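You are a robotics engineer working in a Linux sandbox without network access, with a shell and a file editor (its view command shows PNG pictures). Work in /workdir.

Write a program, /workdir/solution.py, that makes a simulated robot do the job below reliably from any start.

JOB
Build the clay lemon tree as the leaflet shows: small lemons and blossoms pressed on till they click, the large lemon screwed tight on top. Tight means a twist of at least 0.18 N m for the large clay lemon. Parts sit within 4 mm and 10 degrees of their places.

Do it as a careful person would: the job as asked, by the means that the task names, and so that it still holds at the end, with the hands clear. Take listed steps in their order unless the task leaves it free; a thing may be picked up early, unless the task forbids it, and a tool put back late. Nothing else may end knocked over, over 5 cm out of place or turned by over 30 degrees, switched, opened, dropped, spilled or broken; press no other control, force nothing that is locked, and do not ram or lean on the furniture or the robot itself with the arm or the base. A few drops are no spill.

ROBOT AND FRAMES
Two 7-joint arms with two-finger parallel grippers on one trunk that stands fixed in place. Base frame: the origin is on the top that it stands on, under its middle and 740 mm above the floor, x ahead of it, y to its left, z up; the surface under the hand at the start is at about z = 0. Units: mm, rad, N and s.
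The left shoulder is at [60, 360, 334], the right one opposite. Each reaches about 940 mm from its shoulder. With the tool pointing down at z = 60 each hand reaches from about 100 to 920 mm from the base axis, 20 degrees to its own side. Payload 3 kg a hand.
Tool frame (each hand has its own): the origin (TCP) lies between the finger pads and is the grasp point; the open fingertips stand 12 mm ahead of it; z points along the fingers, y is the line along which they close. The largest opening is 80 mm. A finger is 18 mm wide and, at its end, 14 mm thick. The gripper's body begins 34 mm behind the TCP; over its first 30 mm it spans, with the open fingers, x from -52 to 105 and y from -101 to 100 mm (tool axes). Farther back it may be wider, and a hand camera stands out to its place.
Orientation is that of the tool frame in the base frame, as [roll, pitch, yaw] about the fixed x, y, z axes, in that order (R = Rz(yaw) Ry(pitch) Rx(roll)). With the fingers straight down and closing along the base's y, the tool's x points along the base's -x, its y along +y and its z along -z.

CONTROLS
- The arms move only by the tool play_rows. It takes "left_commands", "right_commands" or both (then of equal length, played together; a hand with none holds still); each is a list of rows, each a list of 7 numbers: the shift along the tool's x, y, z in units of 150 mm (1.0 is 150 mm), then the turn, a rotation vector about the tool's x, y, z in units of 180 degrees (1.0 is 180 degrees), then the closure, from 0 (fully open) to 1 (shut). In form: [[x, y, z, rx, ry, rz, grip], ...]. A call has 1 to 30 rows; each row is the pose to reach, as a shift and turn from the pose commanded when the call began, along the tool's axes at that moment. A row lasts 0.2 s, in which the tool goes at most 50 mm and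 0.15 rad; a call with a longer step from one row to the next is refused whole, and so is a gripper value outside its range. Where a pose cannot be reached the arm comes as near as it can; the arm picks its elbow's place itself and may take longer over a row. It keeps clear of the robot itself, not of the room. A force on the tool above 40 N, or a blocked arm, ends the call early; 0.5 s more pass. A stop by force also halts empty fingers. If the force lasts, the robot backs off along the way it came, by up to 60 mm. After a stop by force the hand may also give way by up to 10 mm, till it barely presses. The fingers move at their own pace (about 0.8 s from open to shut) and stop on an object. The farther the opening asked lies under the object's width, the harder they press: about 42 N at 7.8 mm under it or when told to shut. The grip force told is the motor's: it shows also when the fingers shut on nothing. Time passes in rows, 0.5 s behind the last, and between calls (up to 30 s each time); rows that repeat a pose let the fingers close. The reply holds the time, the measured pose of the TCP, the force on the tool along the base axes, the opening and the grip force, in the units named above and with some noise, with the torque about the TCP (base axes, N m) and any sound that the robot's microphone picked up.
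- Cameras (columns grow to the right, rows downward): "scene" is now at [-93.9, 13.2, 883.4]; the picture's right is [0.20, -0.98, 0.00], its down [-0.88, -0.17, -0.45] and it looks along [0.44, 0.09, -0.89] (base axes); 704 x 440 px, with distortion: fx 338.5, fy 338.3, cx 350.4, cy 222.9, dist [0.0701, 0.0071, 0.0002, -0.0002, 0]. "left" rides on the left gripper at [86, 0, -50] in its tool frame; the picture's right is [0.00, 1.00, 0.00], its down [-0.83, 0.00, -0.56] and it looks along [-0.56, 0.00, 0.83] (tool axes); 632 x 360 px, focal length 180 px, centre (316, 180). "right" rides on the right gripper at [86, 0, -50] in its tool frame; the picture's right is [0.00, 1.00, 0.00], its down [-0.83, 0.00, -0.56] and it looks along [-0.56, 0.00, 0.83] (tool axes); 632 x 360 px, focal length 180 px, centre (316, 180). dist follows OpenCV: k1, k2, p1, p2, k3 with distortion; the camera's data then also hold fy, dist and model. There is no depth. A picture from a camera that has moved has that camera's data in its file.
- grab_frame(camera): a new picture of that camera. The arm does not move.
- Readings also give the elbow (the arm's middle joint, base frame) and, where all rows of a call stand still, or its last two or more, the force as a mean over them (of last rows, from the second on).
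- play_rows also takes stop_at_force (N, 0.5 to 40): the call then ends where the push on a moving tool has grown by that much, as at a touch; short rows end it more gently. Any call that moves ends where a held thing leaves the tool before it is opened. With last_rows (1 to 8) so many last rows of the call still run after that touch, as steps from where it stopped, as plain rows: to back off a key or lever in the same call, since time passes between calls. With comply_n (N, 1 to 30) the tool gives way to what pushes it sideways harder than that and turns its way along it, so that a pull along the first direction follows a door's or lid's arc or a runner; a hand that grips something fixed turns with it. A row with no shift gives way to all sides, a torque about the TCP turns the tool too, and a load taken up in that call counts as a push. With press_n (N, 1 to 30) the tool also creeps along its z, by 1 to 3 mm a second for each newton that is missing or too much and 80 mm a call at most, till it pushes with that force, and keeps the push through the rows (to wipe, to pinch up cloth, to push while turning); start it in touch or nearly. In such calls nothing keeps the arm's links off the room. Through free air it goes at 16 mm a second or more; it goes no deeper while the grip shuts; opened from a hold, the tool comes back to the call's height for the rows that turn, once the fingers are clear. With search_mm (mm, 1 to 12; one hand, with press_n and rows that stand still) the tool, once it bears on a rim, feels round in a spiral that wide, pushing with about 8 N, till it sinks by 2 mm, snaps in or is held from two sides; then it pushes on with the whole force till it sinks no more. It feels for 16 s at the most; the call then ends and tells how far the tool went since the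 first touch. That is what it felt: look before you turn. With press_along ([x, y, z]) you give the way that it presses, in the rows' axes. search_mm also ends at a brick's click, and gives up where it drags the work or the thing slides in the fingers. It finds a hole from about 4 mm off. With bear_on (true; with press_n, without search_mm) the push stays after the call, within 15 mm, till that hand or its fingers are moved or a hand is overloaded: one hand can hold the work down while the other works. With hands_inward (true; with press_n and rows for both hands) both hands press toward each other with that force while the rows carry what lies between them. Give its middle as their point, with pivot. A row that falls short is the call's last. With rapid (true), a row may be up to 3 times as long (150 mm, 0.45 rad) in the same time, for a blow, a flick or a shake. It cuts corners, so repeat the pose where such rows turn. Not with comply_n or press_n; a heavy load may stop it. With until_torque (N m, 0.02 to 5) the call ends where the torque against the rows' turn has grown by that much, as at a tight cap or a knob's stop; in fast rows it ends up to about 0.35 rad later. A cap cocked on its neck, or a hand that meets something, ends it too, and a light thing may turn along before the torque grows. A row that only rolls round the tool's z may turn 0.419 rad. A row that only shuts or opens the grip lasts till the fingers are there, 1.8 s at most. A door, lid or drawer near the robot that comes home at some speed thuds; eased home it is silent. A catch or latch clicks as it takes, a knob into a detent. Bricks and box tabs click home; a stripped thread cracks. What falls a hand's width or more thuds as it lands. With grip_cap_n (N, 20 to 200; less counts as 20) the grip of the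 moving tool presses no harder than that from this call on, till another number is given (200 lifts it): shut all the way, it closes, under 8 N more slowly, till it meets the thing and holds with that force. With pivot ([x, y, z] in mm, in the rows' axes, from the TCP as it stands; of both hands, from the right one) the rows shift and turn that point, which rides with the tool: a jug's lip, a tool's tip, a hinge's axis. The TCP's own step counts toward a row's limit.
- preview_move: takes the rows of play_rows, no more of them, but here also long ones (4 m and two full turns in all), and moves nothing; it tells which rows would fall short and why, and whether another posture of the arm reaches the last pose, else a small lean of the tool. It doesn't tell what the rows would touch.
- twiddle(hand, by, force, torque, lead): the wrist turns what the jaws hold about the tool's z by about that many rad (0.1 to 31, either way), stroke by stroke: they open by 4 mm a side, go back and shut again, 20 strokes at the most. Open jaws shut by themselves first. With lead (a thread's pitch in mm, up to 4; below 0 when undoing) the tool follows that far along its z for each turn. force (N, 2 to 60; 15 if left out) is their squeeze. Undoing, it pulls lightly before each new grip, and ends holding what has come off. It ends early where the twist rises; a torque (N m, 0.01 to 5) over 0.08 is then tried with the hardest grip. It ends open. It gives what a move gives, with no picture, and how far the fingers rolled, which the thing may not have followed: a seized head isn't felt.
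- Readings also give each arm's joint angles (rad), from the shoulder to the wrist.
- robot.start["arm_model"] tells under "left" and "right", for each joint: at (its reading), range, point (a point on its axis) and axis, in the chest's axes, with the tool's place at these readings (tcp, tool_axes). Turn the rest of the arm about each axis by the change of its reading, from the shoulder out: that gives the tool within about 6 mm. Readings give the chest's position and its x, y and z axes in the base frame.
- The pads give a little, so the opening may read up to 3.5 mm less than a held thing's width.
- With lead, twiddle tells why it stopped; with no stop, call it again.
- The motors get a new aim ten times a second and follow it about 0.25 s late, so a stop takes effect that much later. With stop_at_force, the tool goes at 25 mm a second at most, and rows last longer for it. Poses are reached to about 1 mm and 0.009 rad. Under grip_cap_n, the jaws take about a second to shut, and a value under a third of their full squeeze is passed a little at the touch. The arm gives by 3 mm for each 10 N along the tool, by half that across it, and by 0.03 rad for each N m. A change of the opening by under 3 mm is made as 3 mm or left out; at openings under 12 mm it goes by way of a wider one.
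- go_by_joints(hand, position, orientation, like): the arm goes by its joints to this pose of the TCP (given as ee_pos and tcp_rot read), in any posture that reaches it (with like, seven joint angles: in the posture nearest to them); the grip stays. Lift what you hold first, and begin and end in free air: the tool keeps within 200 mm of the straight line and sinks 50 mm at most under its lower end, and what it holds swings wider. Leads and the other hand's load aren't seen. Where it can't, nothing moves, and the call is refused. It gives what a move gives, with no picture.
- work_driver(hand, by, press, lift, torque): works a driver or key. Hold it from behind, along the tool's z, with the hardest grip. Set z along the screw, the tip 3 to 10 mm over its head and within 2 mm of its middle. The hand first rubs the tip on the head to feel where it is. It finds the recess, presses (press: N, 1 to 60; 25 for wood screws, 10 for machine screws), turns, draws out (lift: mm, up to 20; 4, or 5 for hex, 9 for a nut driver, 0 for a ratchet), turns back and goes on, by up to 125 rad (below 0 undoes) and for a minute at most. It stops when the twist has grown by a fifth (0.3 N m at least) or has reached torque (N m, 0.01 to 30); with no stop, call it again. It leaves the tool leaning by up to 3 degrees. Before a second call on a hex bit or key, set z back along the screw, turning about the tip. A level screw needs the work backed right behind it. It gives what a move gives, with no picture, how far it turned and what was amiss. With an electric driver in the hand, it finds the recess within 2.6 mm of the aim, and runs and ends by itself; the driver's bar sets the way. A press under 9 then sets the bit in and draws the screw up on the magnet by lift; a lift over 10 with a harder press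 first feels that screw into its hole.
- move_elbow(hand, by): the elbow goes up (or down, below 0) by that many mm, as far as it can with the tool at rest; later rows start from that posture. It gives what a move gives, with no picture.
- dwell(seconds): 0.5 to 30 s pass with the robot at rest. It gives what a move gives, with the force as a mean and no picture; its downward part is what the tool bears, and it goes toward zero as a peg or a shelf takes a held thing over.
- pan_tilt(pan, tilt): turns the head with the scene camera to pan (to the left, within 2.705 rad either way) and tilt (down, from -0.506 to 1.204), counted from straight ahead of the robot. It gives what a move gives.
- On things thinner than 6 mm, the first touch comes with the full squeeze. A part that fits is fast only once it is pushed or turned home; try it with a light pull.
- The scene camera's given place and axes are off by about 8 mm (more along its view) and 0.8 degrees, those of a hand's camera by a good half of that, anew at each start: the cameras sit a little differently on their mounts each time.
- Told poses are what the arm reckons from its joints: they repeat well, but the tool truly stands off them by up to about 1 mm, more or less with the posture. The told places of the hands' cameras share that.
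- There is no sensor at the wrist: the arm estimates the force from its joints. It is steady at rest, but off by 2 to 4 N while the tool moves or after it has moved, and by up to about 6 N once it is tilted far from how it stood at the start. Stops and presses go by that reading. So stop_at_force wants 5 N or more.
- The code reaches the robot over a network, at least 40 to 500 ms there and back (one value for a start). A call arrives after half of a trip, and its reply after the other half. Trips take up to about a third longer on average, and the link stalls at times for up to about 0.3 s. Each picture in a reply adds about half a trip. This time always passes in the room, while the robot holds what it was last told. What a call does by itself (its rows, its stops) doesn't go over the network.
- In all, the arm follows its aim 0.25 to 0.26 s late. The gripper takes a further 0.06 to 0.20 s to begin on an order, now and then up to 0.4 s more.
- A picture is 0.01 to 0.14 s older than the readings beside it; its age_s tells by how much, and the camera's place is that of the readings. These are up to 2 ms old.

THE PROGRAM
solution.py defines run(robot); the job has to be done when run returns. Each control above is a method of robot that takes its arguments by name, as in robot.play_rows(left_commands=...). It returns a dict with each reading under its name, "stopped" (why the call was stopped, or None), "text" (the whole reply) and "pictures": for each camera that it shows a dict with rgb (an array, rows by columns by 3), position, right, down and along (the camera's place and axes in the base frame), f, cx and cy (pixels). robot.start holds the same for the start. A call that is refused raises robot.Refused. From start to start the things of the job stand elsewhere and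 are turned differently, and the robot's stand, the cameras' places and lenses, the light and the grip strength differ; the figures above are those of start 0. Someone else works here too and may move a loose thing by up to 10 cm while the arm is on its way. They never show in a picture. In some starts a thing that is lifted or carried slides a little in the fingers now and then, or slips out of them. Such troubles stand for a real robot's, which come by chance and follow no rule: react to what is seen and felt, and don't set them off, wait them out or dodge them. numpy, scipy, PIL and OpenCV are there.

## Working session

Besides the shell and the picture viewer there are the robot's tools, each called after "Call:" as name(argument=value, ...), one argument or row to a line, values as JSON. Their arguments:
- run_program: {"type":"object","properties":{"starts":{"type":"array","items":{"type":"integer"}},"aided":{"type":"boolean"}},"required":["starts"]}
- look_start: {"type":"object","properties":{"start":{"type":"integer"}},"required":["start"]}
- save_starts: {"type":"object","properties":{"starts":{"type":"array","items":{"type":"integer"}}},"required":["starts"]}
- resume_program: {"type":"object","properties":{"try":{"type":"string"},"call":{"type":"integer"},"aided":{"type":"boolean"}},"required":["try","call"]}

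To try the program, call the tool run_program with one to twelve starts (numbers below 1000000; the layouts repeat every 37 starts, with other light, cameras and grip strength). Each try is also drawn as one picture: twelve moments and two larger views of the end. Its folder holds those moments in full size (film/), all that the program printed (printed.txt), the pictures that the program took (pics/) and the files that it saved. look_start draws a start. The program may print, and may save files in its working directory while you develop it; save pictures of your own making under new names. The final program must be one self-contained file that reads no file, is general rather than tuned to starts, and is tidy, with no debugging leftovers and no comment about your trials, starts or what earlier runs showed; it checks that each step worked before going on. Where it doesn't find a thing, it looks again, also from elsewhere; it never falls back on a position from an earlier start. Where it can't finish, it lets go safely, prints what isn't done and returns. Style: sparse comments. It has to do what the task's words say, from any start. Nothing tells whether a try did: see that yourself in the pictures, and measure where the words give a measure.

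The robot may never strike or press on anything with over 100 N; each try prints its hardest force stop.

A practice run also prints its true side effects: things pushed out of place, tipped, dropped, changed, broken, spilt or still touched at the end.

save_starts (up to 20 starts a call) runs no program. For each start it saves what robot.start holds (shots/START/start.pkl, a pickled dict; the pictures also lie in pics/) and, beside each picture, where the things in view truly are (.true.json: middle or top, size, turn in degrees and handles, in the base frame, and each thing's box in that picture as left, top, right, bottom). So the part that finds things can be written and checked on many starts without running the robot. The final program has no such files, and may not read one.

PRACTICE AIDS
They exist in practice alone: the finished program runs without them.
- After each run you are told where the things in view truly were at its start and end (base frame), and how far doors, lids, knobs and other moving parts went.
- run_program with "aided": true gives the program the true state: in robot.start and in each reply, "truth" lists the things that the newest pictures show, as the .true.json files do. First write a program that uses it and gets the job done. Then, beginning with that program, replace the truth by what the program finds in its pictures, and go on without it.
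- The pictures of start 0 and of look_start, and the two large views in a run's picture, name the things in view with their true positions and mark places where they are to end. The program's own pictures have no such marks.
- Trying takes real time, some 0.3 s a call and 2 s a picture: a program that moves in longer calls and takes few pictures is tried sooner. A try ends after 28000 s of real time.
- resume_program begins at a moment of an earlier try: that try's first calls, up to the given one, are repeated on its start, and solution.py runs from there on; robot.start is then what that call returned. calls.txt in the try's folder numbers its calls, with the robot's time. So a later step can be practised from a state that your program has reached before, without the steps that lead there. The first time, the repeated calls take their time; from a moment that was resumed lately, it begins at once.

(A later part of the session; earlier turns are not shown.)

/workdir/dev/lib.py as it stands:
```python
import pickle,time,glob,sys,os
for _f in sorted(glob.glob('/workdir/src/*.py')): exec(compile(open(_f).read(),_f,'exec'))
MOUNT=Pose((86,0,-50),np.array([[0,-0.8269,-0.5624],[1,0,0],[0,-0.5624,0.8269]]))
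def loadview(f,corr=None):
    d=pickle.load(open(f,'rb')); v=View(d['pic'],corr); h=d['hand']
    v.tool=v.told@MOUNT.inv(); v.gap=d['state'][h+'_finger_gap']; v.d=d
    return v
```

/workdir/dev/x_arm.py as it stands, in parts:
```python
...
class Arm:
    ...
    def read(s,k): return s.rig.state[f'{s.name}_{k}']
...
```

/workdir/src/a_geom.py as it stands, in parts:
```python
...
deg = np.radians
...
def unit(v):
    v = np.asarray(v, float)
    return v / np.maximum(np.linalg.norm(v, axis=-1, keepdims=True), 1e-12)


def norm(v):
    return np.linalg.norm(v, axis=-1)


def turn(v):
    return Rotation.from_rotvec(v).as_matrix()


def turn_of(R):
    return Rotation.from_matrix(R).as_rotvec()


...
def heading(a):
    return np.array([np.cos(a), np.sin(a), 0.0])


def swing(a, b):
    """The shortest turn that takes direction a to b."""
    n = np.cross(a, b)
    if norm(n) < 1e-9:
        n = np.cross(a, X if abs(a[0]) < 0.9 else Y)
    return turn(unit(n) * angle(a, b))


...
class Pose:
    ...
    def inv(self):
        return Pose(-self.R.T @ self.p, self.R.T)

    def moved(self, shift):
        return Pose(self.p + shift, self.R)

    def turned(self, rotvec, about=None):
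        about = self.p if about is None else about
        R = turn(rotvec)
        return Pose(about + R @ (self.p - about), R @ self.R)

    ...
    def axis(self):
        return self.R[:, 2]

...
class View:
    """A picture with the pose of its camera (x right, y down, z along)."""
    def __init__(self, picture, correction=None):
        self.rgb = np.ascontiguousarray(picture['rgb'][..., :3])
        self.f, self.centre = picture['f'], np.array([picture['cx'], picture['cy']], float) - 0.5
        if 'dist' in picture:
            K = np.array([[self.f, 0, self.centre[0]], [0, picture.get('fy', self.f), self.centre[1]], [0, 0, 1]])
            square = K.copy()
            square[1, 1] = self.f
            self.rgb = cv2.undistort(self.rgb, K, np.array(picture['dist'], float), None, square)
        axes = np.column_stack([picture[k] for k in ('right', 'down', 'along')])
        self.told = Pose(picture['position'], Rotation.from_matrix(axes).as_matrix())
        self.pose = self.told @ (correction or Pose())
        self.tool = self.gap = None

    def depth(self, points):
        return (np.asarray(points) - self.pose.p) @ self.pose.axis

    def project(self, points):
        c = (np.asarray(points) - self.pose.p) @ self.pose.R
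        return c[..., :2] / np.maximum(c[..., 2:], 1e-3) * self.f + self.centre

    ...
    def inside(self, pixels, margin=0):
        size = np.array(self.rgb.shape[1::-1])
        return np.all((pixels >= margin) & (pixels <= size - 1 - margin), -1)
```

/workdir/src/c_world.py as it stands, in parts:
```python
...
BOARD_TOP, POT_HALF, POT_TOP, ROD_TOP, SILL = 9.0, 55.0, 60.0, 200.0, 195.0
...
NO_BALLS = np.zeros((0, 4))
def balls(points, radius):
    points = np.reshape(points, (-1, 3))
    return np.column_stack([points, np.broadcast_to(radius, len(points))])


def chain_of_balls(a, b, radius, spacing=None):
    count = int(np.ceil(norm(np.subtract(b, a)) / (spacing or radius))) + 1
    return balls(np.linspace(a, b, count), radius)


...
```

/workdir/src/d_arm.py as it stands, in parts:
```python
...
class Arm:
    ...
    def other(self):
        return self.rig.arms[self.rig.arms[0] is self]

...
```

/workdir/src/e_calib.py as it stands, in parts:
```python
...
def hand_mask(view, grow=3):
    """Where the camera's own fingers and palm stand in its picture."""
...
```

```bash
cd /workdir
cat > src/f_shapes.py <<'E'

# ---------------------------------------------------------------- the parts' shapes

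def lathe(profile, at=(0, 0, 0), sides=24):
    a = np.arange(sides) * 2 * np.pi / sides
    return np.array([(r * np.cos(t), r * np.sin(t), z) for r, z in profile for t in a]) + at


def oval(radius, half_length, middle, low, high, rings=15):
    z = middle - half_length * np.cos(np.linspace(*np.arccos((middle - np.array([low, high])) / half_length), rings))
    return lathe(zip(radius * np.sqrt(np.maximum(1 - ((z - middle) / half_length) ** 2, 0)), z), sides=32)


def brick(low, high):
    return np.array(list(itertools.product(*zip(low, high))), float)


def spun(points, a):
    return np.asarray(points, float) @ turn(Z * a).T


@dataclass(eq=False)
class Shape:
    """A part in its own frame: the origin is the mouth of its hole, z is its axis."""
    name: str
    pieces: list
    balls: np.ndarray
    waist: float = 0.0
    width: float = 0.0
    height: float = 0.0
    pegs: list = field(default_factory=list)


def lemon_shape(name, width, length, waist, height, nub):
    pieces = [('yellow', oval(width / 2, length / 2, waist, 0, waist + length / 2)),
              ('yellow', lathe([(nub * 1.2, height - nub * 1.6), (nub * 0.85, height - nub * 0.6), (nub * 0.4, height)], sides=12))]
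    cover = np.vstack([balls(Z * waist, width / 2), balls([Z * (waist + k * length / 6) for k in (-1, 1)], width * 0.43),
                       balls(Z * (height - nub), nub)])
    return Shape(name, pieces, cover, waist, width, height)


def trunk_shape(name, height):
    rims = balls(lathe([(8, 3), (8, height - 3)], sides=8), 3.5)
    return Shape(name, [('brown', lathe([(11, 0), (11, height)]))],
                 np.vstack([chain_of_balls(Z * 10.5, Z * max(height - 10.5, 10.5), 11, 5), rims]), height / 2, 22, height)


def blossom_shape(socket=7.0, neck=10.0, top=18.0, reach=14.5, lobe=4.6):
    pieces = [('green', lathe([(socket, 0), (socket, neck)])), ('white', lathe([(socket, neck), (9.5, top - 2), (9.5, top)])),
              ('yellow', oval(3.5, 3.2, top, top, top + 3.1, 4))]
    petals = [heading(k * 2 * np.pi / 5) * (reach - lobe) for k in range(5)]
    pieces += [('white', lathe([(lobe, top - 2), (lobe, top)], at, 12)) for at in petals]
    cover = np.vstack([balls(Z * 7, 7.5), balls(Z * 13, 8), balls(np.add(petals, Z * 16), 5)])
    return Shape('blossom', pieces, cover, top - 1.5, 27, 21)


def branch_shape(name, arms, leaves, leaf, hub=(13.0, 16.0), cup=(8.0, 9.0), twig=(3.2, 7.0)):
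    """Arms: colour, bearing, radius, peg radius and peg top. Leaf: root, tip, half width and height."""
    pieces, cover, pegs = [('brown', lathe([(hub[0], 0), hub]))], [balls(lathe([(7, 9)], sides=6), 8)], []
    for colour, bearing, radius, thick, top in arms:
        at = heading(bearing) * radius
        pieces += [('brown', spun(brick((hub[0], -twig[0], 1), (radius - cup[0], twig[0], twig[1])), bearing)),
                   (colour, lathe([(cup[0], 0), cup], at)),
                   (colour, lathe([(thick, cup[1]), (thick, top - 1.5), (thick - 1, top)], at, 12))]
        cover += [chain_of_balls(unit(at) * 16 + Z * 4, at + Z * 4, 4, 8), balls(at + Z * 4, 8.5), balls(at + Z * (top - 3), 3.5)]
        pegs.append((colour, at + Z * cup[1]))
    root, tip, half, z = leaf
    along = np.linspace(0, 1, 13)
    blade = np.array([(root + (tip - root) * k, side * half * np.sin(np.pi * k ** 0.85) ** 0.85, z) for k in along for side in (-1, 1)])
    for bearing in leaves:
        pieces.append(('green', spun(blade, bearing)))
        cover.append(balls(spun(blade[2:-1], bearing), 2.5))
    return Shape(name, pieces, np.vstack(cover), hub[1] - 4, 2 * hub[0], hub[1], pegs)


def pot_shape():
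    rim = POT_HALF
    pieces = [('blue', brick((-rim, -rim, POT_TOP - 7), (rim, rim, POT_TOP))),
              ('soil', brick((-48, -48, POT_TOP), (48, 48, POT_TOP + 0.2))),
              ('steel', brick((-4, -4, POT_TOP), (4, 4, 183))), ('steel', lathe([(3, 186), (3, ROD_TOP)], sides=12))]
    return Shape('pot', pieces, NO_BALLS)


QUARTERS = np.arange(4) * np.pi / 2
LEMON = lemon_shape('small lemon', 32, 42, 20, 44, 3.6)
BIG_LEMON = lemon_shape('large lemon', 44, 56, 27, 60, 5)
LONG_TRUNK, SHORT_TRUNK = trunk_shape('long trunk piece', 36), trunk_shape('short trunk piece', 18)
BLOSSOM = blossom_shape()
BIG_BRANCH = branch_shape('large branch', [('white', a, 74, 2.3, 19) for a in QUARTERS] + [('yellow', a + np.pi / 4, 70, 3, 20) for a in QUARTERS],
                          (np.arange(8) + 0.5) * np.pi / 4, (24, 94, 11, 2))
SMALL_BRANCH = branch_shape('small branch', [('yellow', a, 46, 3, 20) for a in QUARTERS], QUARTERS + np.pi / 4, (17, 70, 11, 2))
POT = pot_shape()

E
cat > src/g_fit.py <<'E'

# ---------------------------------------------------------------- fitting shapes to outlines

def ramp(x, low, high):
    return np.clip((x - low) / (high - low), 0, 1)


def colour_map(view, colour):
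    """How much each pixel looks like the named colour, from 0 to 1."""
    if colour not in view.maps:
        image = cv2.GaussianBlur(view.rgb.astype(np.float32), (0, 0), 0.6) * view.balance.astype(np.float32)
        r, g, b = np.moveaxis(image, -1, 0)
        warm, tint = (r - g) / (g + 12), (g - b) / (g + 12)
        around = cv2.resize(cv2.medianBlur(cv2.dilate(view.rgb[::4, ::4, 1], np.ones((5, 5))), 9), g.shape[::-1])
        light = g / (around + 5.0)
        view.maps[colour] = np.float32({
            'yellow': lambda: ramp(tint, 0.30, 0.52) * ramp(warm, -0.12, -0.02) * ramp(warm, 0.5, 0.38) * ramp(g, 15, 35),
            'green': lambda: ramp(-warm, 0.04, 0.18) * ramp(tint, -0.04, 0.06),
            'blue': lambda: ramp((b - r) / (b + 12), 0.15, 0.38),
            'brown': lambda: ramp(warm - 0.6 * tint, 0.0, 0.1) * ramp(light, 0.85, 0.6),
            'soil': lambda: ramp((b - r) / (b + 12), 0.3, 0.05),
            'wood': lambda: ramp(tint + warm, 0.1, 0.22) * ramp(tint, 0.5, 0.36) * ramp(light, 0.35, 0.55),
            'white': lambda: ramp(np.abs(tint + 0.03) + np.abs(warm), 0.26, 0.1) * ramp(light, 0.4, 0.95),
            'steel': lambda: ramp(np.abs(tint) + np.abs(warm), 0.3, 0.12),
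            'dark': lambda: ramp(light, 0.8, 0.3),
        }[colour]())
    return view.maps[colour]


def sample(image, pixels):
    return cv2.remap(image, np.float32(pixels), None, cv2.INTER_LINEAR, borderMode=cv2.BORDER_REPLICATE)


def outline(shape, pose, view, others=()):
    """Points of the shape, in its own frame, where its outline can be seen, with their normals and colours."""
    drawn = [(colour, local, pose @ local) for colour, local in shape.pieces]
    drawn += [(colour, None, at @ local) for other, at in others for colour, local in other.pieces]
    colours = np.array([colour for colour, _, _ in drawn] + [''])
    nearness = np.array([-norm(world.mean(0) - view.pose.p) for _, _, world in drawn] + [-np.inf])
    canvas = np.full(view.rgb.shape[:2], -1, np.int16)
    found = []
    for index in np.argsort(nearness[:-1]):
        _, local, world = drawn[index]
        if view.depth(world).min() < 15:
            continue
        pixels = view.project(world)
        hull = cv2.convexHull(np.float32(pixels), returnPoints=False)[:, 0]
        cv2.fillConvexPoly(canvas, np.int32(np.round(np.clip(pixels[hull], -4e3, 4e3) * 8)), int(index), shift=3)
        if local is not None:
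            ring = np.append(hull, hull[0])
            sides = np.diff(pixels[ring], axis=0)
            length = np.concatenate([[0], np.cumsum(norm(sides))])
            at = np.linspace(0, length[-1], int(np.clip(length[-1] / 1.5, 8, 240)), endpoint=False)
            k = np.searchsorted(length, at, 'right') - 1
            part = ((at - length[k]) / (length[k + 1] - length[k]))[:, None]
            found.append((local[ring[k]] * (1 - part) + local[ring[k + 1]] * part, unit(sides[k, ::-1] * (1, -1)), np.full(len(k), index)))
    if not found:
        return np.zeros((0, 3)), np.zeros((0, 2)), colours[:0]
    points, normals, owner = map(np.concatenate, zip(*found))
    pixels = view.project(pose @ points)
    keep = view.inside(pixels, 5)
    points, normals, owner, pixels = points[keep], normals[keep], owner[keep], pixels[keep]
    inner, outer = (np.round(pixels + normals * step).astype(int)[:, ::-1].T for step in (-0.8, 1.8))
    within, beyond = canvas[tuple(inner)], canvas[tuple(outer)]
    keep = ((colours[within] == colours[owner]) | (nearness[within] < nearness[owner])) & (colours[beyond] != colours[owner])
    keep &= (nearness[beyond] < nearness[owner] + 6) & ~view.hidden(pose @ points, pixels)
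    return points[keep], normals[keep], colours[owner[keep]]


def find_edges(view, pixels, normals, colours, reach):
    """How far along its normal each outline point finds an edge of its colour, and how clear that edge is."""
    steps = np.arange(-reach - 2, reach + 2.01, 0.5)
    lines = pixels[:, None] + normals[:, None] * steps[:, None]
    rgb = sample(view.smooth, lines)
    slope = norm(rgb[:, 2:] - rgb[:, :-2]) / (rgb.mean((1, 2))[:, None] + 30)
    like = np.zeros(lines.shape[:2])
    for colour in set(colours):
        like[colours == colour] = sample(colour_map(view, colour), lines[colours == colour])
    inner, outer = like[:, 1:-7], like[:, 7:-1]
    loose = np.isin(colours, ('white', 'steel'))[:, None]
    fall = np.where(loose, inner * (1 - 0.6 * outer), inner - outer)
    here = slope[:, 3:-3]
    peak = (here >= slope[:, 2:-4]) & (here >= slope[:, 4:-2])
    strength = peak * np.maximum(fall, 0) * np.sqrt(np.minimum(here / 0.25, 2.5)) * ramp(here, 0.025, 0.07)
    best = np.argmax(strength * np.exp(-0.4 * (steps[4:-4] / reach) ** 2), 1)
    rows = np.arange(len(best))
    a, b, c = (slope[rows, best + k] for k in (2, 3, 4))
    shift = steps[4:-4][best] + 0.25 * np.clip((c - a) / np.maximum(2 * b - a - c, 1e-6), -1, 1)
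    return shift, ramp(strength[rows, best], 0.05, 0.4)


@dataclass
class Fit:
    pose: Pose
    score: float
    points: int


def fit(shape, pose, views, prior, reach=(5, 3, 1.5), others=()):
    """Moves the shape till its outline lies on the edges in the views; the reach is in mm."""
    centre = Z * shape.waist
    score = count = 0
    for distance in reach:
        seen = []
        for view in views:
            scale = view.f / max(view.depth(pose @ centre), 30)
            points, normals, colours = outline(shape, pose, view, others)
            if len(points):
                pixels = view.project(pose @ points)
                width = np.clip(np.round(distance * scale), 2, 24)
                shift, weight = find_edges(view, pixels, normals, colours, width)
                seen.append((view, points, normals, (pixels * normals).sum(1) + shift, weight, np.full(len(shift), width)))
        if not seen:
            return Fit(pose, 0.0, 0)
        weight, width = (np.concatenate([s[k] for s in seen]) for k in (4, 5))

        def misses(at):
            return np.concatenate([(view.project(at @ points) * normals).sum(1) - edge for view, points, normals, edge, *_ in seen])

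        def nudged(step):
            return pose.turned(step[:3] / 30, pose @ centre).moved(step[3:])

        for tolerance in (0.8, 0.45, 0.25):
            miss, off = misses(pose), prior(pose)
            trials = [nudged(step) for step in np.eye(6) * 0.05]
            J = np.column_stack([misses(t) - miss for t in trials]) / 0.05
            K = np.column_stack([prior(t) - off for t in trials]) / 0.05
            trust = weight / (1 + (miss / (width * tolerance)) ** 2) ** 2
            pose = nudged(-np.linalg.solve(J.T * trust @ J + K.T @ K + 0.02 * np.eye(6), J.T * trust @ miss + K.T @ off))
        count = len(weight)
        score = float(np.mean(weight * np.exp(-0.5 * (misses(pose) / 0.8) ** 2)))
    return Fit(pose, score, count)


def near(pose, shift, tilt, spin=1.0):
    """A prior that holds a pose within about that shift (mm, by axis), tilt and spin (rad) of the given one."""
    def prior(at):
        twist = pose.R.T @ turn_of(at.R @ pose.R.T)
        return np.concatenate([(at.p - pose.p) / shift, twist / (tilt, tilt, spin)])
    return prior

E
python3 - <<'E'
import re
p='/workdir/src/a_geom.py'; s=open(p).read()
s=s.replace("""        self.tool = self.gap = None
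""","""        self.smooth = cv2.GaussianBlur(self.rgb.astype(np.float32), (0, 0), 0.5)
        self.tool = self.gap = None
        self.balance, self.maps, self.screens = np.ones(3), {}, []
""")
s+='''    def hidden(self, points, pixels):
        """Which points lie behind the camera's own fingers or behind one of the screens."""
        if 'hand' not in self.maps:
            self.maps['hand'] = hand_mask(self, 1)
        rows, columns = np.clip(np.round(pixels).astype(int), 0, np.array(self.rgb.shape[1::-1]) - 1).T[::-1]
        hidden = self.maps['hand'][rows, columns]
        for screen in self.screens:
            hidden = hidden | screen(self.pose.p, points)
        return hidden

'''
s=s.replace("        return np.all((pixels >= margin) & (pixels <= size - 1 - margin), -1)\n\n","        return np.all((pixels >= margin) & (pixels <= size - 1 - margin), -1)\n\n")
open(p,'w').write(s)
E
cat >> dev/lib.py <<'E'
def overlay(shape,pose,v,S=5,pad=12,others=(),size=None):
    pts,n,col=outline(shape,pose,v,others)
    allp=v.project(pose@np.vstack([p for _,p in shape.pieces]))
    x0,y0=np.clip(allp.min(0)-pad,0,(600,330)).astype(int); x1,y1=np.clip(allp.max(0)+pad,20,(632,360)).astype(int)
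    x1=max(x1,x0+10);y1=max(y1,y0+10)
    if size: S=size/max(x1-x0,y1-y0)
    im=cv2.resize(v.rgb[y0:y1,x0:x1,::-1],None,fx=S,fy=S,interpolation=cv2.INTER_CUBIC)
    if len(pts):
        for u in v.project(pose@pts):
            cv2.circle(im,tuple(((u-(x0,y0)+.5)*S).astype(int).tolist()),1,(255,0,255),-1)
    return im
def sheet(ims,out,cols):
    H=max(i.shape[0] for i in ims);W=max(i.shape[1] for i in ims)
    ims=[cv2.copyMakeBorder(i,0,H-i.shape[0],0,W-i.shape[1],0) for i in ims]
    while len(ims)%cols: ims.append(np.zeros_like(ims[0]))
    cv2.imwrite(out,np.vstack([np.hstack(ims[i:i+cols]) for i in range(0,len(ims),cols)]))
E
cat > dev/t_dim.py <<'E'
exec(open('dev/lib.py').read())
C=pickle.load(open('dev/corr0.pkl','rb'))
def L(n):
    if os.path.exists(f'runs/008_start0/c_{n}.pkl'):
        f=f'runs/008_start0/c_{n}.pkl'; h=pickle.load(open(f,'rb'))['hand']; v=loadview(f,Pose(*C[h]))
    else:
        h,pic=list(pickle.load(open(f'runs/005_start0/c_{n}.pkl','rb'))['pictures'].items())[0]
        v=View(pic,Pose(*C[h])); v.tool=v.told@MOUNT.inv(); v.gap=80
    v.balance=np.array([1,1,1.06]) if h=='left' else np.array([0.92,1,1.13]); return v
def dims(make,x0,pose,views,prior,sig=2.0):
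    x=np.array(x0,float); pose=fit(make(*x),pose,views,prior,(6,4,2)).pose
    for it in range(5):
        sh=make(*x); allv=np.vstack([p for _,p in sh.pieces])
        dv=[(np.vstack([p for _,p in make(*(x+d)).pieces])-allv)/0.01 for d in np.eye(len(x))*0.01]
        obs=[]
        for v in views:
            pts,n,col=outline(sh,pose,v)
            if not len(pts): continue
            u=v.project(pose@pts); s,w=find_edges(v,u,n,col,3 if it<3 else 2)
            d=norm(pts[:,None]-allv); k=np.argsort(d,1)[:,:2]; ww=1/(np.take_along_axis(d,k,1)+1e-3); ww/=ww.sum(1,keepdims=True)
            obs.append((v,pts,n,(u*n).sum(1)+s,np.sqrt(w),np.array([(D[k]*ww[...,None]).sum(1) for D in dv])))
        def res(y):
            P=pose.turned(y[:3]/30).moved(y[3:6])
            return np.concatenate([w*((v.project(P@(pts+np.tensordot(y[6:],D,1)))*n).sum(1)-e) for v,pts,n,e,w,D in obs]+[prior(P),(x+y[6:]-x0)/sig])
        y=least_squares(res,np.zeros(6+len(x)),loss='soft_l1',f_scale=0.5).x; x+=y[6:]; pose=pose.turned(y[:3]/30).moved(y[3:6])
    f=fit(make(*x),pose,views,prior,(1.5,))
    print(x.round(2),'pose',(pose@(Z*make(*x).height/2)).round(1),pose.axis.round(3),round(np.degrees(pose.yaw),1),round(f.score,2),f.points)
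    return make(*x),pose
def lying(c,az,el,h):
    a=heading(deg(az))*np.cos(deg(el))+Z*np.sin(deg(el)); return Pose(np.array(c)-a*h/2,swing(Z,a))
if __name__=='__main__':
    ims=[]
    vs=[L(n) for n in('big','big2','lb0','lb1','lb2','lb3')]; p=Pose((368,303,9))
    mk=lambda rw,ry,tw,ty,hw,hy,root,tip,half,lz,hr,hh,cr,ch,t0,t1: branch_shape('b',[('white',a,rw,tw,hw) for a in QUARTERS]+[('yellow',a+np.pi/4,ry,ty,hy) for a in QUARTERS],(np.arange(8)+.5)*np.pi/4,(root,tip,half,lz),(hr,hh),(cr,ch),(t0,t1))
    sh,p=dims(mk,[74,70,2.3,3,19,20,24,94,11,2,13,16,8,9,3.2,7],p,vs,near(p,(5,5,1),.02)); ims+=[overlay(sh,p,vs[3],size=640),overlay(sh,p,vs[5],size=640)]
    vs=[L(n) for n in('sb0','sb1','sb2','lemons','cal_right0')]; p=Pose((476,-289,9),turn(Y*.12)@turn(Z*deg(84)))
    mk=lambda ry,ty,hy,root,tip,half,lz,hr,hh,cr,ch,t0,t1: branch_shape('b',[('yellow',a,ry,ty,hy) for a in QUARTERS],QUARTERS+np.pi/4,(root,tip,half,lz),(hr,hh),(cr,ch),(t0,t1))
    sh,p=dims(mk,[46,3,20,17,70,11,2,13,16,8,9,3.2,7],p,vs,near(p,5,.2)); ims+=[overlay(sh,p,vs[0],size=640),overlay(sh,p,vs[1],size=640)]
    sheet(ims,'pics/m1.png',2)
E
python3 dev/t_dim.py
```

```text
[74.13 69.89  2.55  3.55 19.83 19.18 24.21 92.57 11.76  2.71 13.41 16.81
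  8.16  8.73  3.31  6.45] pose [368.  303.1  18. ] [-0.    -0.001  1.   ] -0.0 0.72 9849
[45.93  3.5  19.96 11.22 65.05 12.99  2.88 12.44 17.92  8.08  9.14  3.33
  5.95] pose [ 475.7 -288.7   18. ] [0.156 0.003 0.988] 83.7 0.71 2332
```

View /workdir/pics/m1.png

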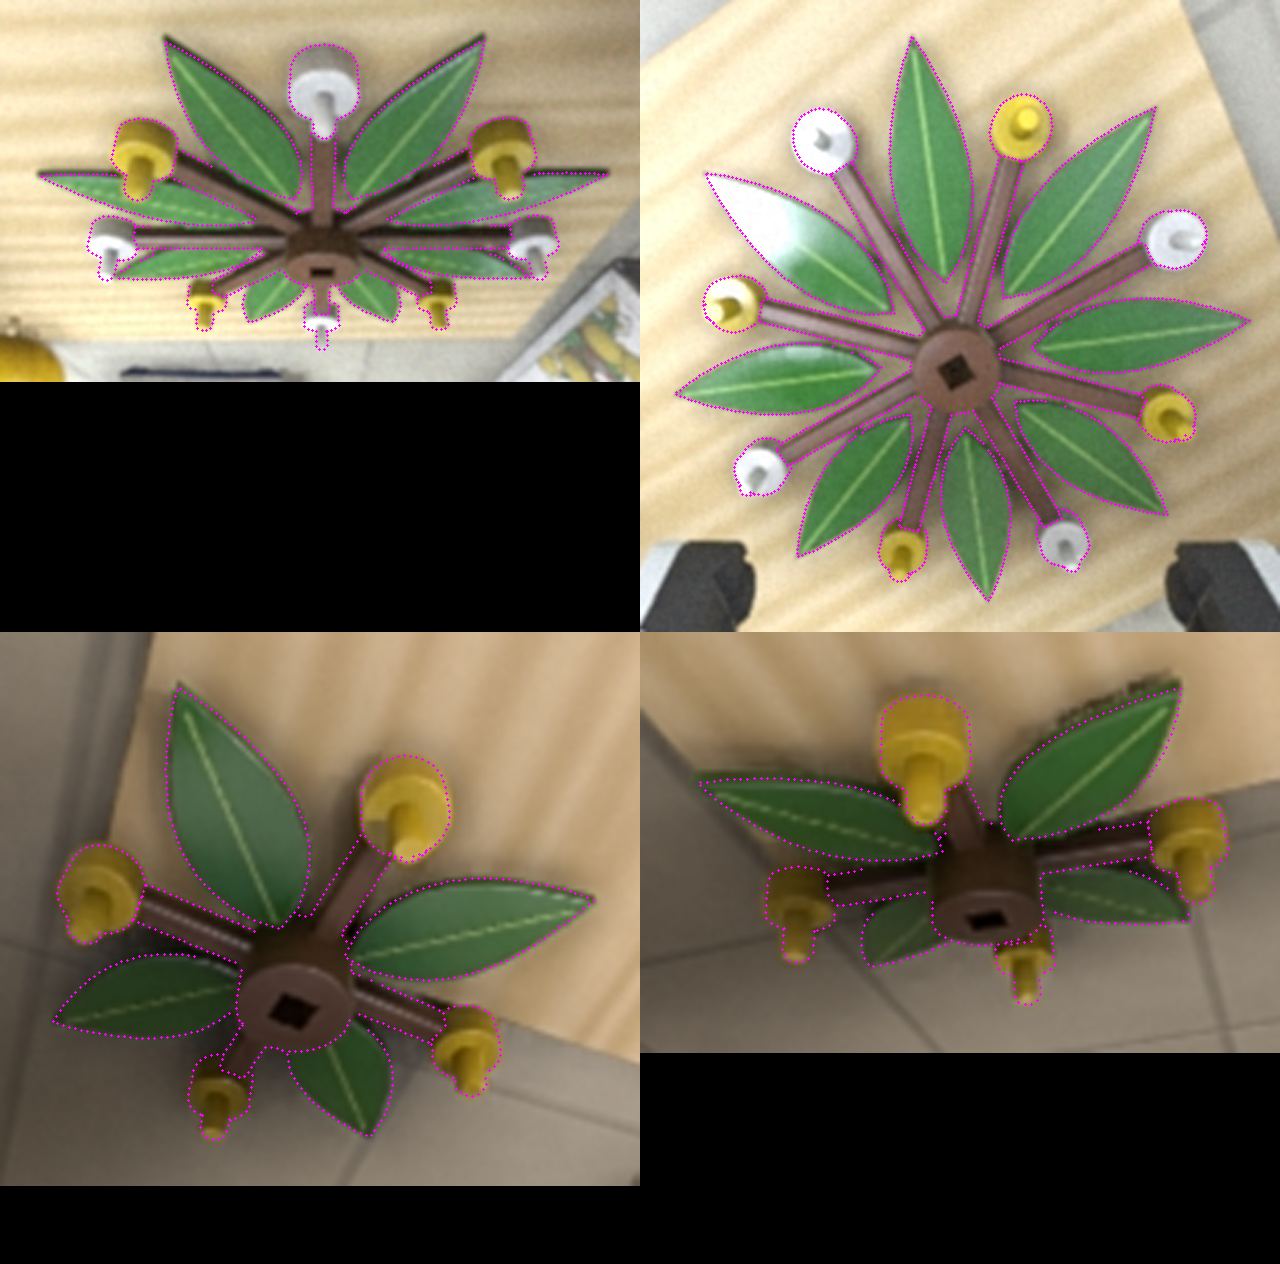

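```bash
cd /workdir && ls && wc -l src/*.py dev/*.py
```

```text
dev
pics
runs
shots
showtruth.py
solution.py
src
start0
  136 src/a_geom.py
   47 src/b_kin.py
  132 src/c_world.py
  201 src/d_arm.py
   63 src/e_calib.py
   93 src/f_shapes.py
  141 src/g_fit.py
   35 dev/base.py
   34 dev/e1.py
   15 dev/e2.py
   23 dev/lib.py
   15 dev/mont.py
   19 dev/stats.py
   11 dev/t.py
    9 dev/t_cal.py
   39 dev/t_dim.py
   21 dev/t_fing.py
   18 dev/t_kin.py
    9 dev/t_lin.py
   17 dev/t_wall.py
   16 dev/topview.py
   57 dev/x_arm.py
   23 dev/x_rig.py
 1174 total
```

```bash
cd /workdir && cat src/a_geom.py src/b_kin.py src/c_world.py
```

```text
"""Builds the clay lemon tree with two arms, guided by the hand cameras."""
import itertools
from dataclasses import dataclass, field

import cv2
import numpy as np
from scipy import ndimage
from scipy.optimize import least_squares
from scipy.spatial.transform import Rotation

X, Y, Z = np.eye(3)
DOWN = np.diag([-1.0, 1.0, -1.0])
deg = np.radians


class Trouble(Exception):
    """A step did not work; it may be tried again."""


# ---------------------------------------------------------------- geometry

def unit(v):
    v = np.asarray(v, float)
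    return v / np.maximum(np.linalg.norm(v, axis=-1, keepdims=True), 1e-12)


def norm(v):
    return np.linalg.norm(v, axis=-1)


def turn(v):
    return Rotation.from_rotvec(v).as_matrix()


def turn_of(R):
    return Rotation.from_matrix(R).as_rotvec()


def angle(a, b):
    return np.arccos(np.clip(unit(a) @ unit(b), -1, 1))


def heading(a):
    return np.array([np.cos(a), np.sin(a), 0.0])


def swing(a, b):
    """The shortest turn that takes direction a to b."""
    n = np.cross(a, b)
    if norm(n) < 1e-9:
        n = np.cross(a, X if abs(a[0]) < 0.9 else Y)
    return turn(unit(n) * angle(a, b))


def tool_axes(yaw, lean=0.0):
    """Fingers down, the camera towards yaw + pi; a positive lean tips the wrist towards yaw."""
    return turn(Z * yaw) @ turn(Y * lean) @ DOWN


class Pose:
    def __init__(self, p=(0, 0, 0), R=None):
        self.p = np.array(p, float)
        self.R = np.eye(3) if R is None else np.array(R, float)

    def __matmul__(self, other):
        if isinstance(other, Pose):
            return Pose(self.p + self.R @ other.p, self.R @ other.R)
        return np.asarray(other, float) @ self.R.T + self.p

    def inv(self):
        return Pose(-self.R.T @ self.p, self.R.T)

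    def moved(self, shift):
        return Pose(self.p + shift, self.R)

    def turned(self, rotvec, about=None):
        about = self.p if about is None else about
        R = turn(rotvec)
        return Pose(about + R @ (self.p - about), R @ self.R)

    @property
    def axis(self):
        return self.R[:, 2]

    @property
    def yaw(self):
        return np.arctan2(self.R[1, 0], self.R[0, 0])


class View:
    """A picture with the pose of its camera (x right, y down, z along)."""

    def __init__(self, picture, correction=None):
        self.rgb = np.ascontiguousarray(picture['rgb'][..., :3])
        self.f, self.centre = picture['f'], np.array([picture['cx'], picture['cy']], float) - 0.5
        if 'dist' in picture:
            K = np.array([[self.f, 0, self.centre[0]], [0, picture.get('fy', self.f), self.centre[1]], [0, 0, 1]])
            square = K.copy()
            square[1, 1] = self.f
            self.rgb = cv2.undistort(self.rgb, K, np.array(picture['dist'], float), None, square)
        axes = np.column_stack([picture[k] for k in ('right', 'down', 'along')])
        self.told = Pose(picture['position'], Rotation.from_matrix(axes).as_matrix())
        self.pose = self.told @ (correction or Pose())
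        self.smooth = cv2.GaussianBlur(self.rgb.astype(np.float32), (0, 0), 0.5)
        self.tool = self.gap = None
        self.balance, self.maps, self.screens = np.ones(3), {}, []

    def depth(self, points):
        return (np.asarray(points) - self.pose.p) @ self.pose.axis

    def project(self, points):
        c = (np.asarray(points) - self.pose.p) @ self.pose.R
        return c[..., :2] / np.maximum(c[..., 2:], 1e-3) * self.f + self.centre

    def ray(self, pixels):
        xy = (np.asarray(pixels, float) - self.centre) / self.f
        return unit(np.concatenate([xy, np.ones_like(xy[..., :1])], -1) @ self.pose.R.T)

    def at_height(self, pixels, z):
        ray = self.ray(pixels)
        return self.pose.p + ray * ((z - self.pose.p[2]) / np.minimum(ray[..., 2:], -1e-3))

    def inside(self, pixels, margin=0):
        size = np.array(self.rgb.shape[1::-1])
        return np.all((pixels >= margin) & (pixels <= size - 1 - margin), -1)

    def hidden(self, points, pixels):
        """Which points lie behind the camera's own fingers or behind one of the screens."""
        if 'hand' not in self.maps:
            self.maps['hand'] = hand_mask(self, 1)
        rows, columns = np.clip(np.round(pixels).astype(int), 0, np.array(self.rgb.shape[1::-1]) - 1).T[::-1]
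        hidden = self.maps['hand'][rows, columns]
        for screen in self.screens:
            hidden = hidden | screen(self.pose.p, points)
        return hidden


# ---------------------------------------------------------------- kinematics

class Chain:
    """Forward and inverse kinematics of one arm, for many postures at once."""

    def __init__(self, model, chest):
        self.at = np.array(model['at'])
        self.low, self.high = np.array(model['range']).T
        self.points = chest @ np.array(model['point'])
        self.axes = unit(np.array(model['axis']) @ chest.R.T)
        self.tool = chest @ Pose(model['tcp'], Rotation.from_matrix(np.array(model['tool_axes']).T).as_matrix())
        self.skew = np.array([np.cross(np.eye(3), a) for a in self.axes])

    def forward(self, q):
        """Tool places and axes, and the joints' points and axes."""
        change = np.atleast_2d(q) - self.at
        R, p = np.tile(np.eye(3), (len(change), 1, 1)), np.zeros((len(change), 3))
        points, axes = [], []
        for i, K in enumerate(self.skew):
            points.append(R @ self.points[i] + p)
            axes.append(R @ self.axes[i])
            a = change[:, i, None, None]
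            R = R @ (np.eye(3) + np.sin(a) * K + (1 - np.cos(a)) * (K @ K))
            p = points[-1] - R @ self.points[i]
        return R @ self.tool.p + p, R @ self.tool.R, np.stack(points, 1), np.stack(axes, 1)

    def inverse(self, p, R, seed, steps=40):
        """Postures near the seeds that keep off the joint limits, and which of them reach their pose."""
        q = np.array(seed, float)
        low, high = self.low + 0.06, self.high - 0.06
        for step in range(steps + 1):
            at, axes_now, points, axes = self.forward(q)
            error = np.hstack([(p - at) / 300, turn_of(R @ axes_now.transpose(0, 2, 1))])
            if step == steps:
                break
            J = np.concatenate([np.cross(axes, at[:, None] - points) / 300, axes], 2)
            inverse = J @ np.linalg.inv(J.transpose(0, 2, 1) @ J + 1e-3 * np.eye(6))
            relief = 0.4 * (np.maximum(low + 0.3 - q, 0) - np.maximum(q - high + 0.3, 0)) * (step < steps - 6)
            change = relief + np.einsum('nij,nj->ni', inverse, error - np.einsum('nij,ni->nj', J, relief))
            change *= np.minimum(1, 0.4 / np.maximum(np.abs(change).max(1, keepdims=True), 1e-9))
            q = np.clip(q + change, low, high)
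        return q, norm(error) < 3e-3

    def slack(self, q):
        return np.minimum(q - self.low, self.high - q).min(-1)


# ---------------------------------------------------------------- room and clearances

BOARD_TOP, POT_HALF, POT_TOP, ROD_TOP, SILL = 9.0, 55.0, 60.0, 200.0, 195.0
CORNERS = np.array(list(itertools.product((-1, 1), repeat=3)))
NO_BALLS = np.zeros((0, 4))


def balls(points, radius):
    points = np.reshape(points, (-1, 3))
    return np.column_stack([points, np.broadcast_to(radius, len(points))])


def chain_of_balls(a, b, radius, spacing=None):
    count = int(np.ceil(norm(np.subtract(b, a)) / (spacing or radius))) + 1
    return balls(np.linspace(a, b, count), radius)


def place_balls(pose, local):
    return balls(pose @ local[:, :3], local[:, 3])


def box_distance(points, half):
    d = np.abs(points) - half
    return norm(np.maximum(d, 0)) + np.minimum(d.max(-1), 0)


def hand_boxes(gap):
    """Middles, half sizes and roundings of boxes that cover a hand, in its tool frame."""
    boxes = [(-20, 20, -101, 101, -52, -34, 2), (-26, 26, -101, 101, -77, -48, 2), (-32, 32, -101, 101, -104, -72, 6),
             (-53, -26, -17, 17, -85, -47, 0), (75, 113, -15, 15, -87, -47, 12), (28, 58, -6, 6, -104, -78, 5),
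             (52, 84, -6, 6, -92, -64, 5), (-30, 30, -92, 92, -148, -100, 15), (-50, 50, -50, 50, -305, -92, 40)]
    for inner, outer, back, front, wide in ((0, 14.5, -9, 12, 9), (4, 21, -18, -7, 10), (8, 28, -36, -16, 11)):
        boxes += [(-wide, wide, gap / 2 + inner, gap / 2 + outer, back, front, 1),
                  (-wide, wide, -gap / 2 - outer, -gap / 2 - inner, back, front, 1)]
    boxes = np.array(boxes, float)
    low, high, rounding = boxes[:, 0:6:2], boxes[:, 1:6:2], boxes[:, 6]
    return (low + high) / 2, (high - low) / 2 - rounding[:, None], rounding


def box_gaps(p, R, gap, obstacles):
    """Least distance between the hand at each pose and the balls."""
    middles, halves, rounding = hand_boxes(gap)
    least = np.full(len(p), 1e3)
    local = np.einsum('nmi,nij->nmj', obstacles[None, :, :3] - p[:, None], R)
    near = box_distance(local - (30, 0, -140), (90, 105, 165)) - obstacles[:, 3] < 30
    poses, which = np.nonzero(near)
    d = box_distance(local[poses, which][:, None] - middles, halves) - rounding
    np.minimum.at(least, poses, d.min(1) - obstacles[which, 3])
    return least


class Room:
    """What stands still: table, boards, pot, walls and leaflet."""

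    def __init__(self):
        self.window = np.array([600.0, -500.0])
        self.boards = []
        self.pot = None

    def floor(self, points):
        """Height of the table or of a board under these points."""
        points = np.asarray(points, float)
        z = np.zeros(points.shape[:-1])
        for pose, half in self.boards:
            z[np.all(np.abs(pose.inv() @ points)[..., :2] < half[:2], -1)] = BOARD_TOP
        return z

    def wall_distance(self, points):
        x, y, z = np.moveaxis(points, -1, 0)
        front, end = self.window
        frame = np.hypot(np.maximum(front - x, 0), np.maximum(SILL - z, 0))
        off_leaflet = np.maximum.reduce([(front - 175 - x) * 0.86 + z * 0.51, z - 270, end + 335 - y, y - end - 810])
        counter = np.maximum(end + 1080 - y, z - 150)
        shelf = np.maximum.reduce([end + 1080 - y, front - 260 - x, 330 - z])
        return np.minimum.reduce([front + 20 - x, y - end + 20, frame, off_leaflet, counter, shelf])

    def distance(self, points):
        d = np.minimum(self.wall_distance(points), points[..., 2])
        for pose, half in self.boards:
            d = np.minimum(d, box_distance(pose.inv() @ points, half))
        if self.pot is not None:
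            d = np.minimum(d, box_distance(self.pot.inv() @ points, (POT_HALF, POT_HALF, POT_TOP)))
        return d

    def edges(self):
        """Balls along the rod and the edges that could reach between the corners of the hand."""
        front, end = self.window
        found = [chain_of_balls((front - 175, y, 0), (front - 17, y, 262), 8, 12) for y in (end + 345, end + 800)]
        if self.pot is not None:
            rim = [(a * (POT_HALF - 4), b * (POT_HALF - 4), POT_TOP - 4) for a, b in ((1, 1), (1, -1), (-1, -1), (-1, 1))]
            local = [chain_of_balls(rim[i - 1], rim[i], 5, 8) for i in range(4)]
            local += [chain_of_balls(corner, corner * (X + Y), 5, 8) for corner in rim]
            local += [chain_of_balls(Z * POT_TOP, Z * (ROD_TOP - 20), 5.7), chain_of_balls(Z * 180, Z * (ROD_TOP - 3), 3.5)]
            found.append(place_balls(self.pot, np.vstack(local)))
        return np.vstack(found)

    def hand_gaps(self, p, R, gap, obstacles, load=NO_BALLS):
        """Least distance of the hand, and of its load, from the room and the obstacles at each pose."""
        middles, halves, rounding = hand_boxes(gap)
        corners = balls(middles[:, None] + CORNERS * halves[:, None], np.repeat(rounding, 8))
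        corners = np.vstack([corners, load])
        points = np.einsum('nij,mj->nmi', R, corners[:, :3]) + p[:, None]
        least = np.minimum((self.distance(points) - corners[:, 3]).min(1), box_gaps(p, R, gap, obstacles))
        if len(load):
            least = np.minimum(least, ball_gaps(points[:, -len(load):], load[:, 3], obstacles))
        return least


def ball_gaps(points, radii, obstacles):
    """Least distance between each set of balls and the obstacles."""
    low, high = points.min((0, 1)) - radii.max() - 40, points.max((0, 1)) + radii.max() + 40
    obstacles = obstacles[np.all((obstacles[:, :3] + obstacles[:, 3:] > low) & (obstacles[:, :3] - obstacles[:, 3:] < high), 1)]
    if not len(obstacles):
        return np.full(len(points), 1e3)
    squares = (points ** 2).sum(-1)[..., None] + (obstacles[:, :3] ** 2).sum(-1) - 2 * points @ obstacles[:, :3].T
    return (np.sqrt(np.maximum(squares, 0)) - radii[:, None] - obstacles[:, 3]).min((1, 2))


LINK_RADII = np.array([64] * 3 + [58] * 3 + [60, 56] + [34] * 4 + [54] * 3)


def link_points(points, axes):
    """Middles of balls that cover the upper arm, the elbow, the forearm and the wrist."""
    shoulder, bend, elbow, wrist = points[:, 1], points[:, 2], points[:, 3], points[:, 5]
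    upper = [shoulder + (bend - shoulder) * k for k in (0.35, 0.6, 0.85)]
    root = wrist - axes[:, 4] * np.einsum('ni,ni->n', wrist - elbow, axes[:, 4])[:, None]
    fore = [root + (wrist - root) * k for k in (0.2, 0.4)]
    flank = [root + (wrist - root) * k + axes[:, 5] * side for k in (0.65, 0.85) for side in (-80, 80)]
    return np.stack(upper + [elbow + axes[:, 3] * k for k in (-54, 0, 54)] + fore + flank
                    + [wrist + axes[:, 5] * k for k in (-70, 0, 70)], 1)
```

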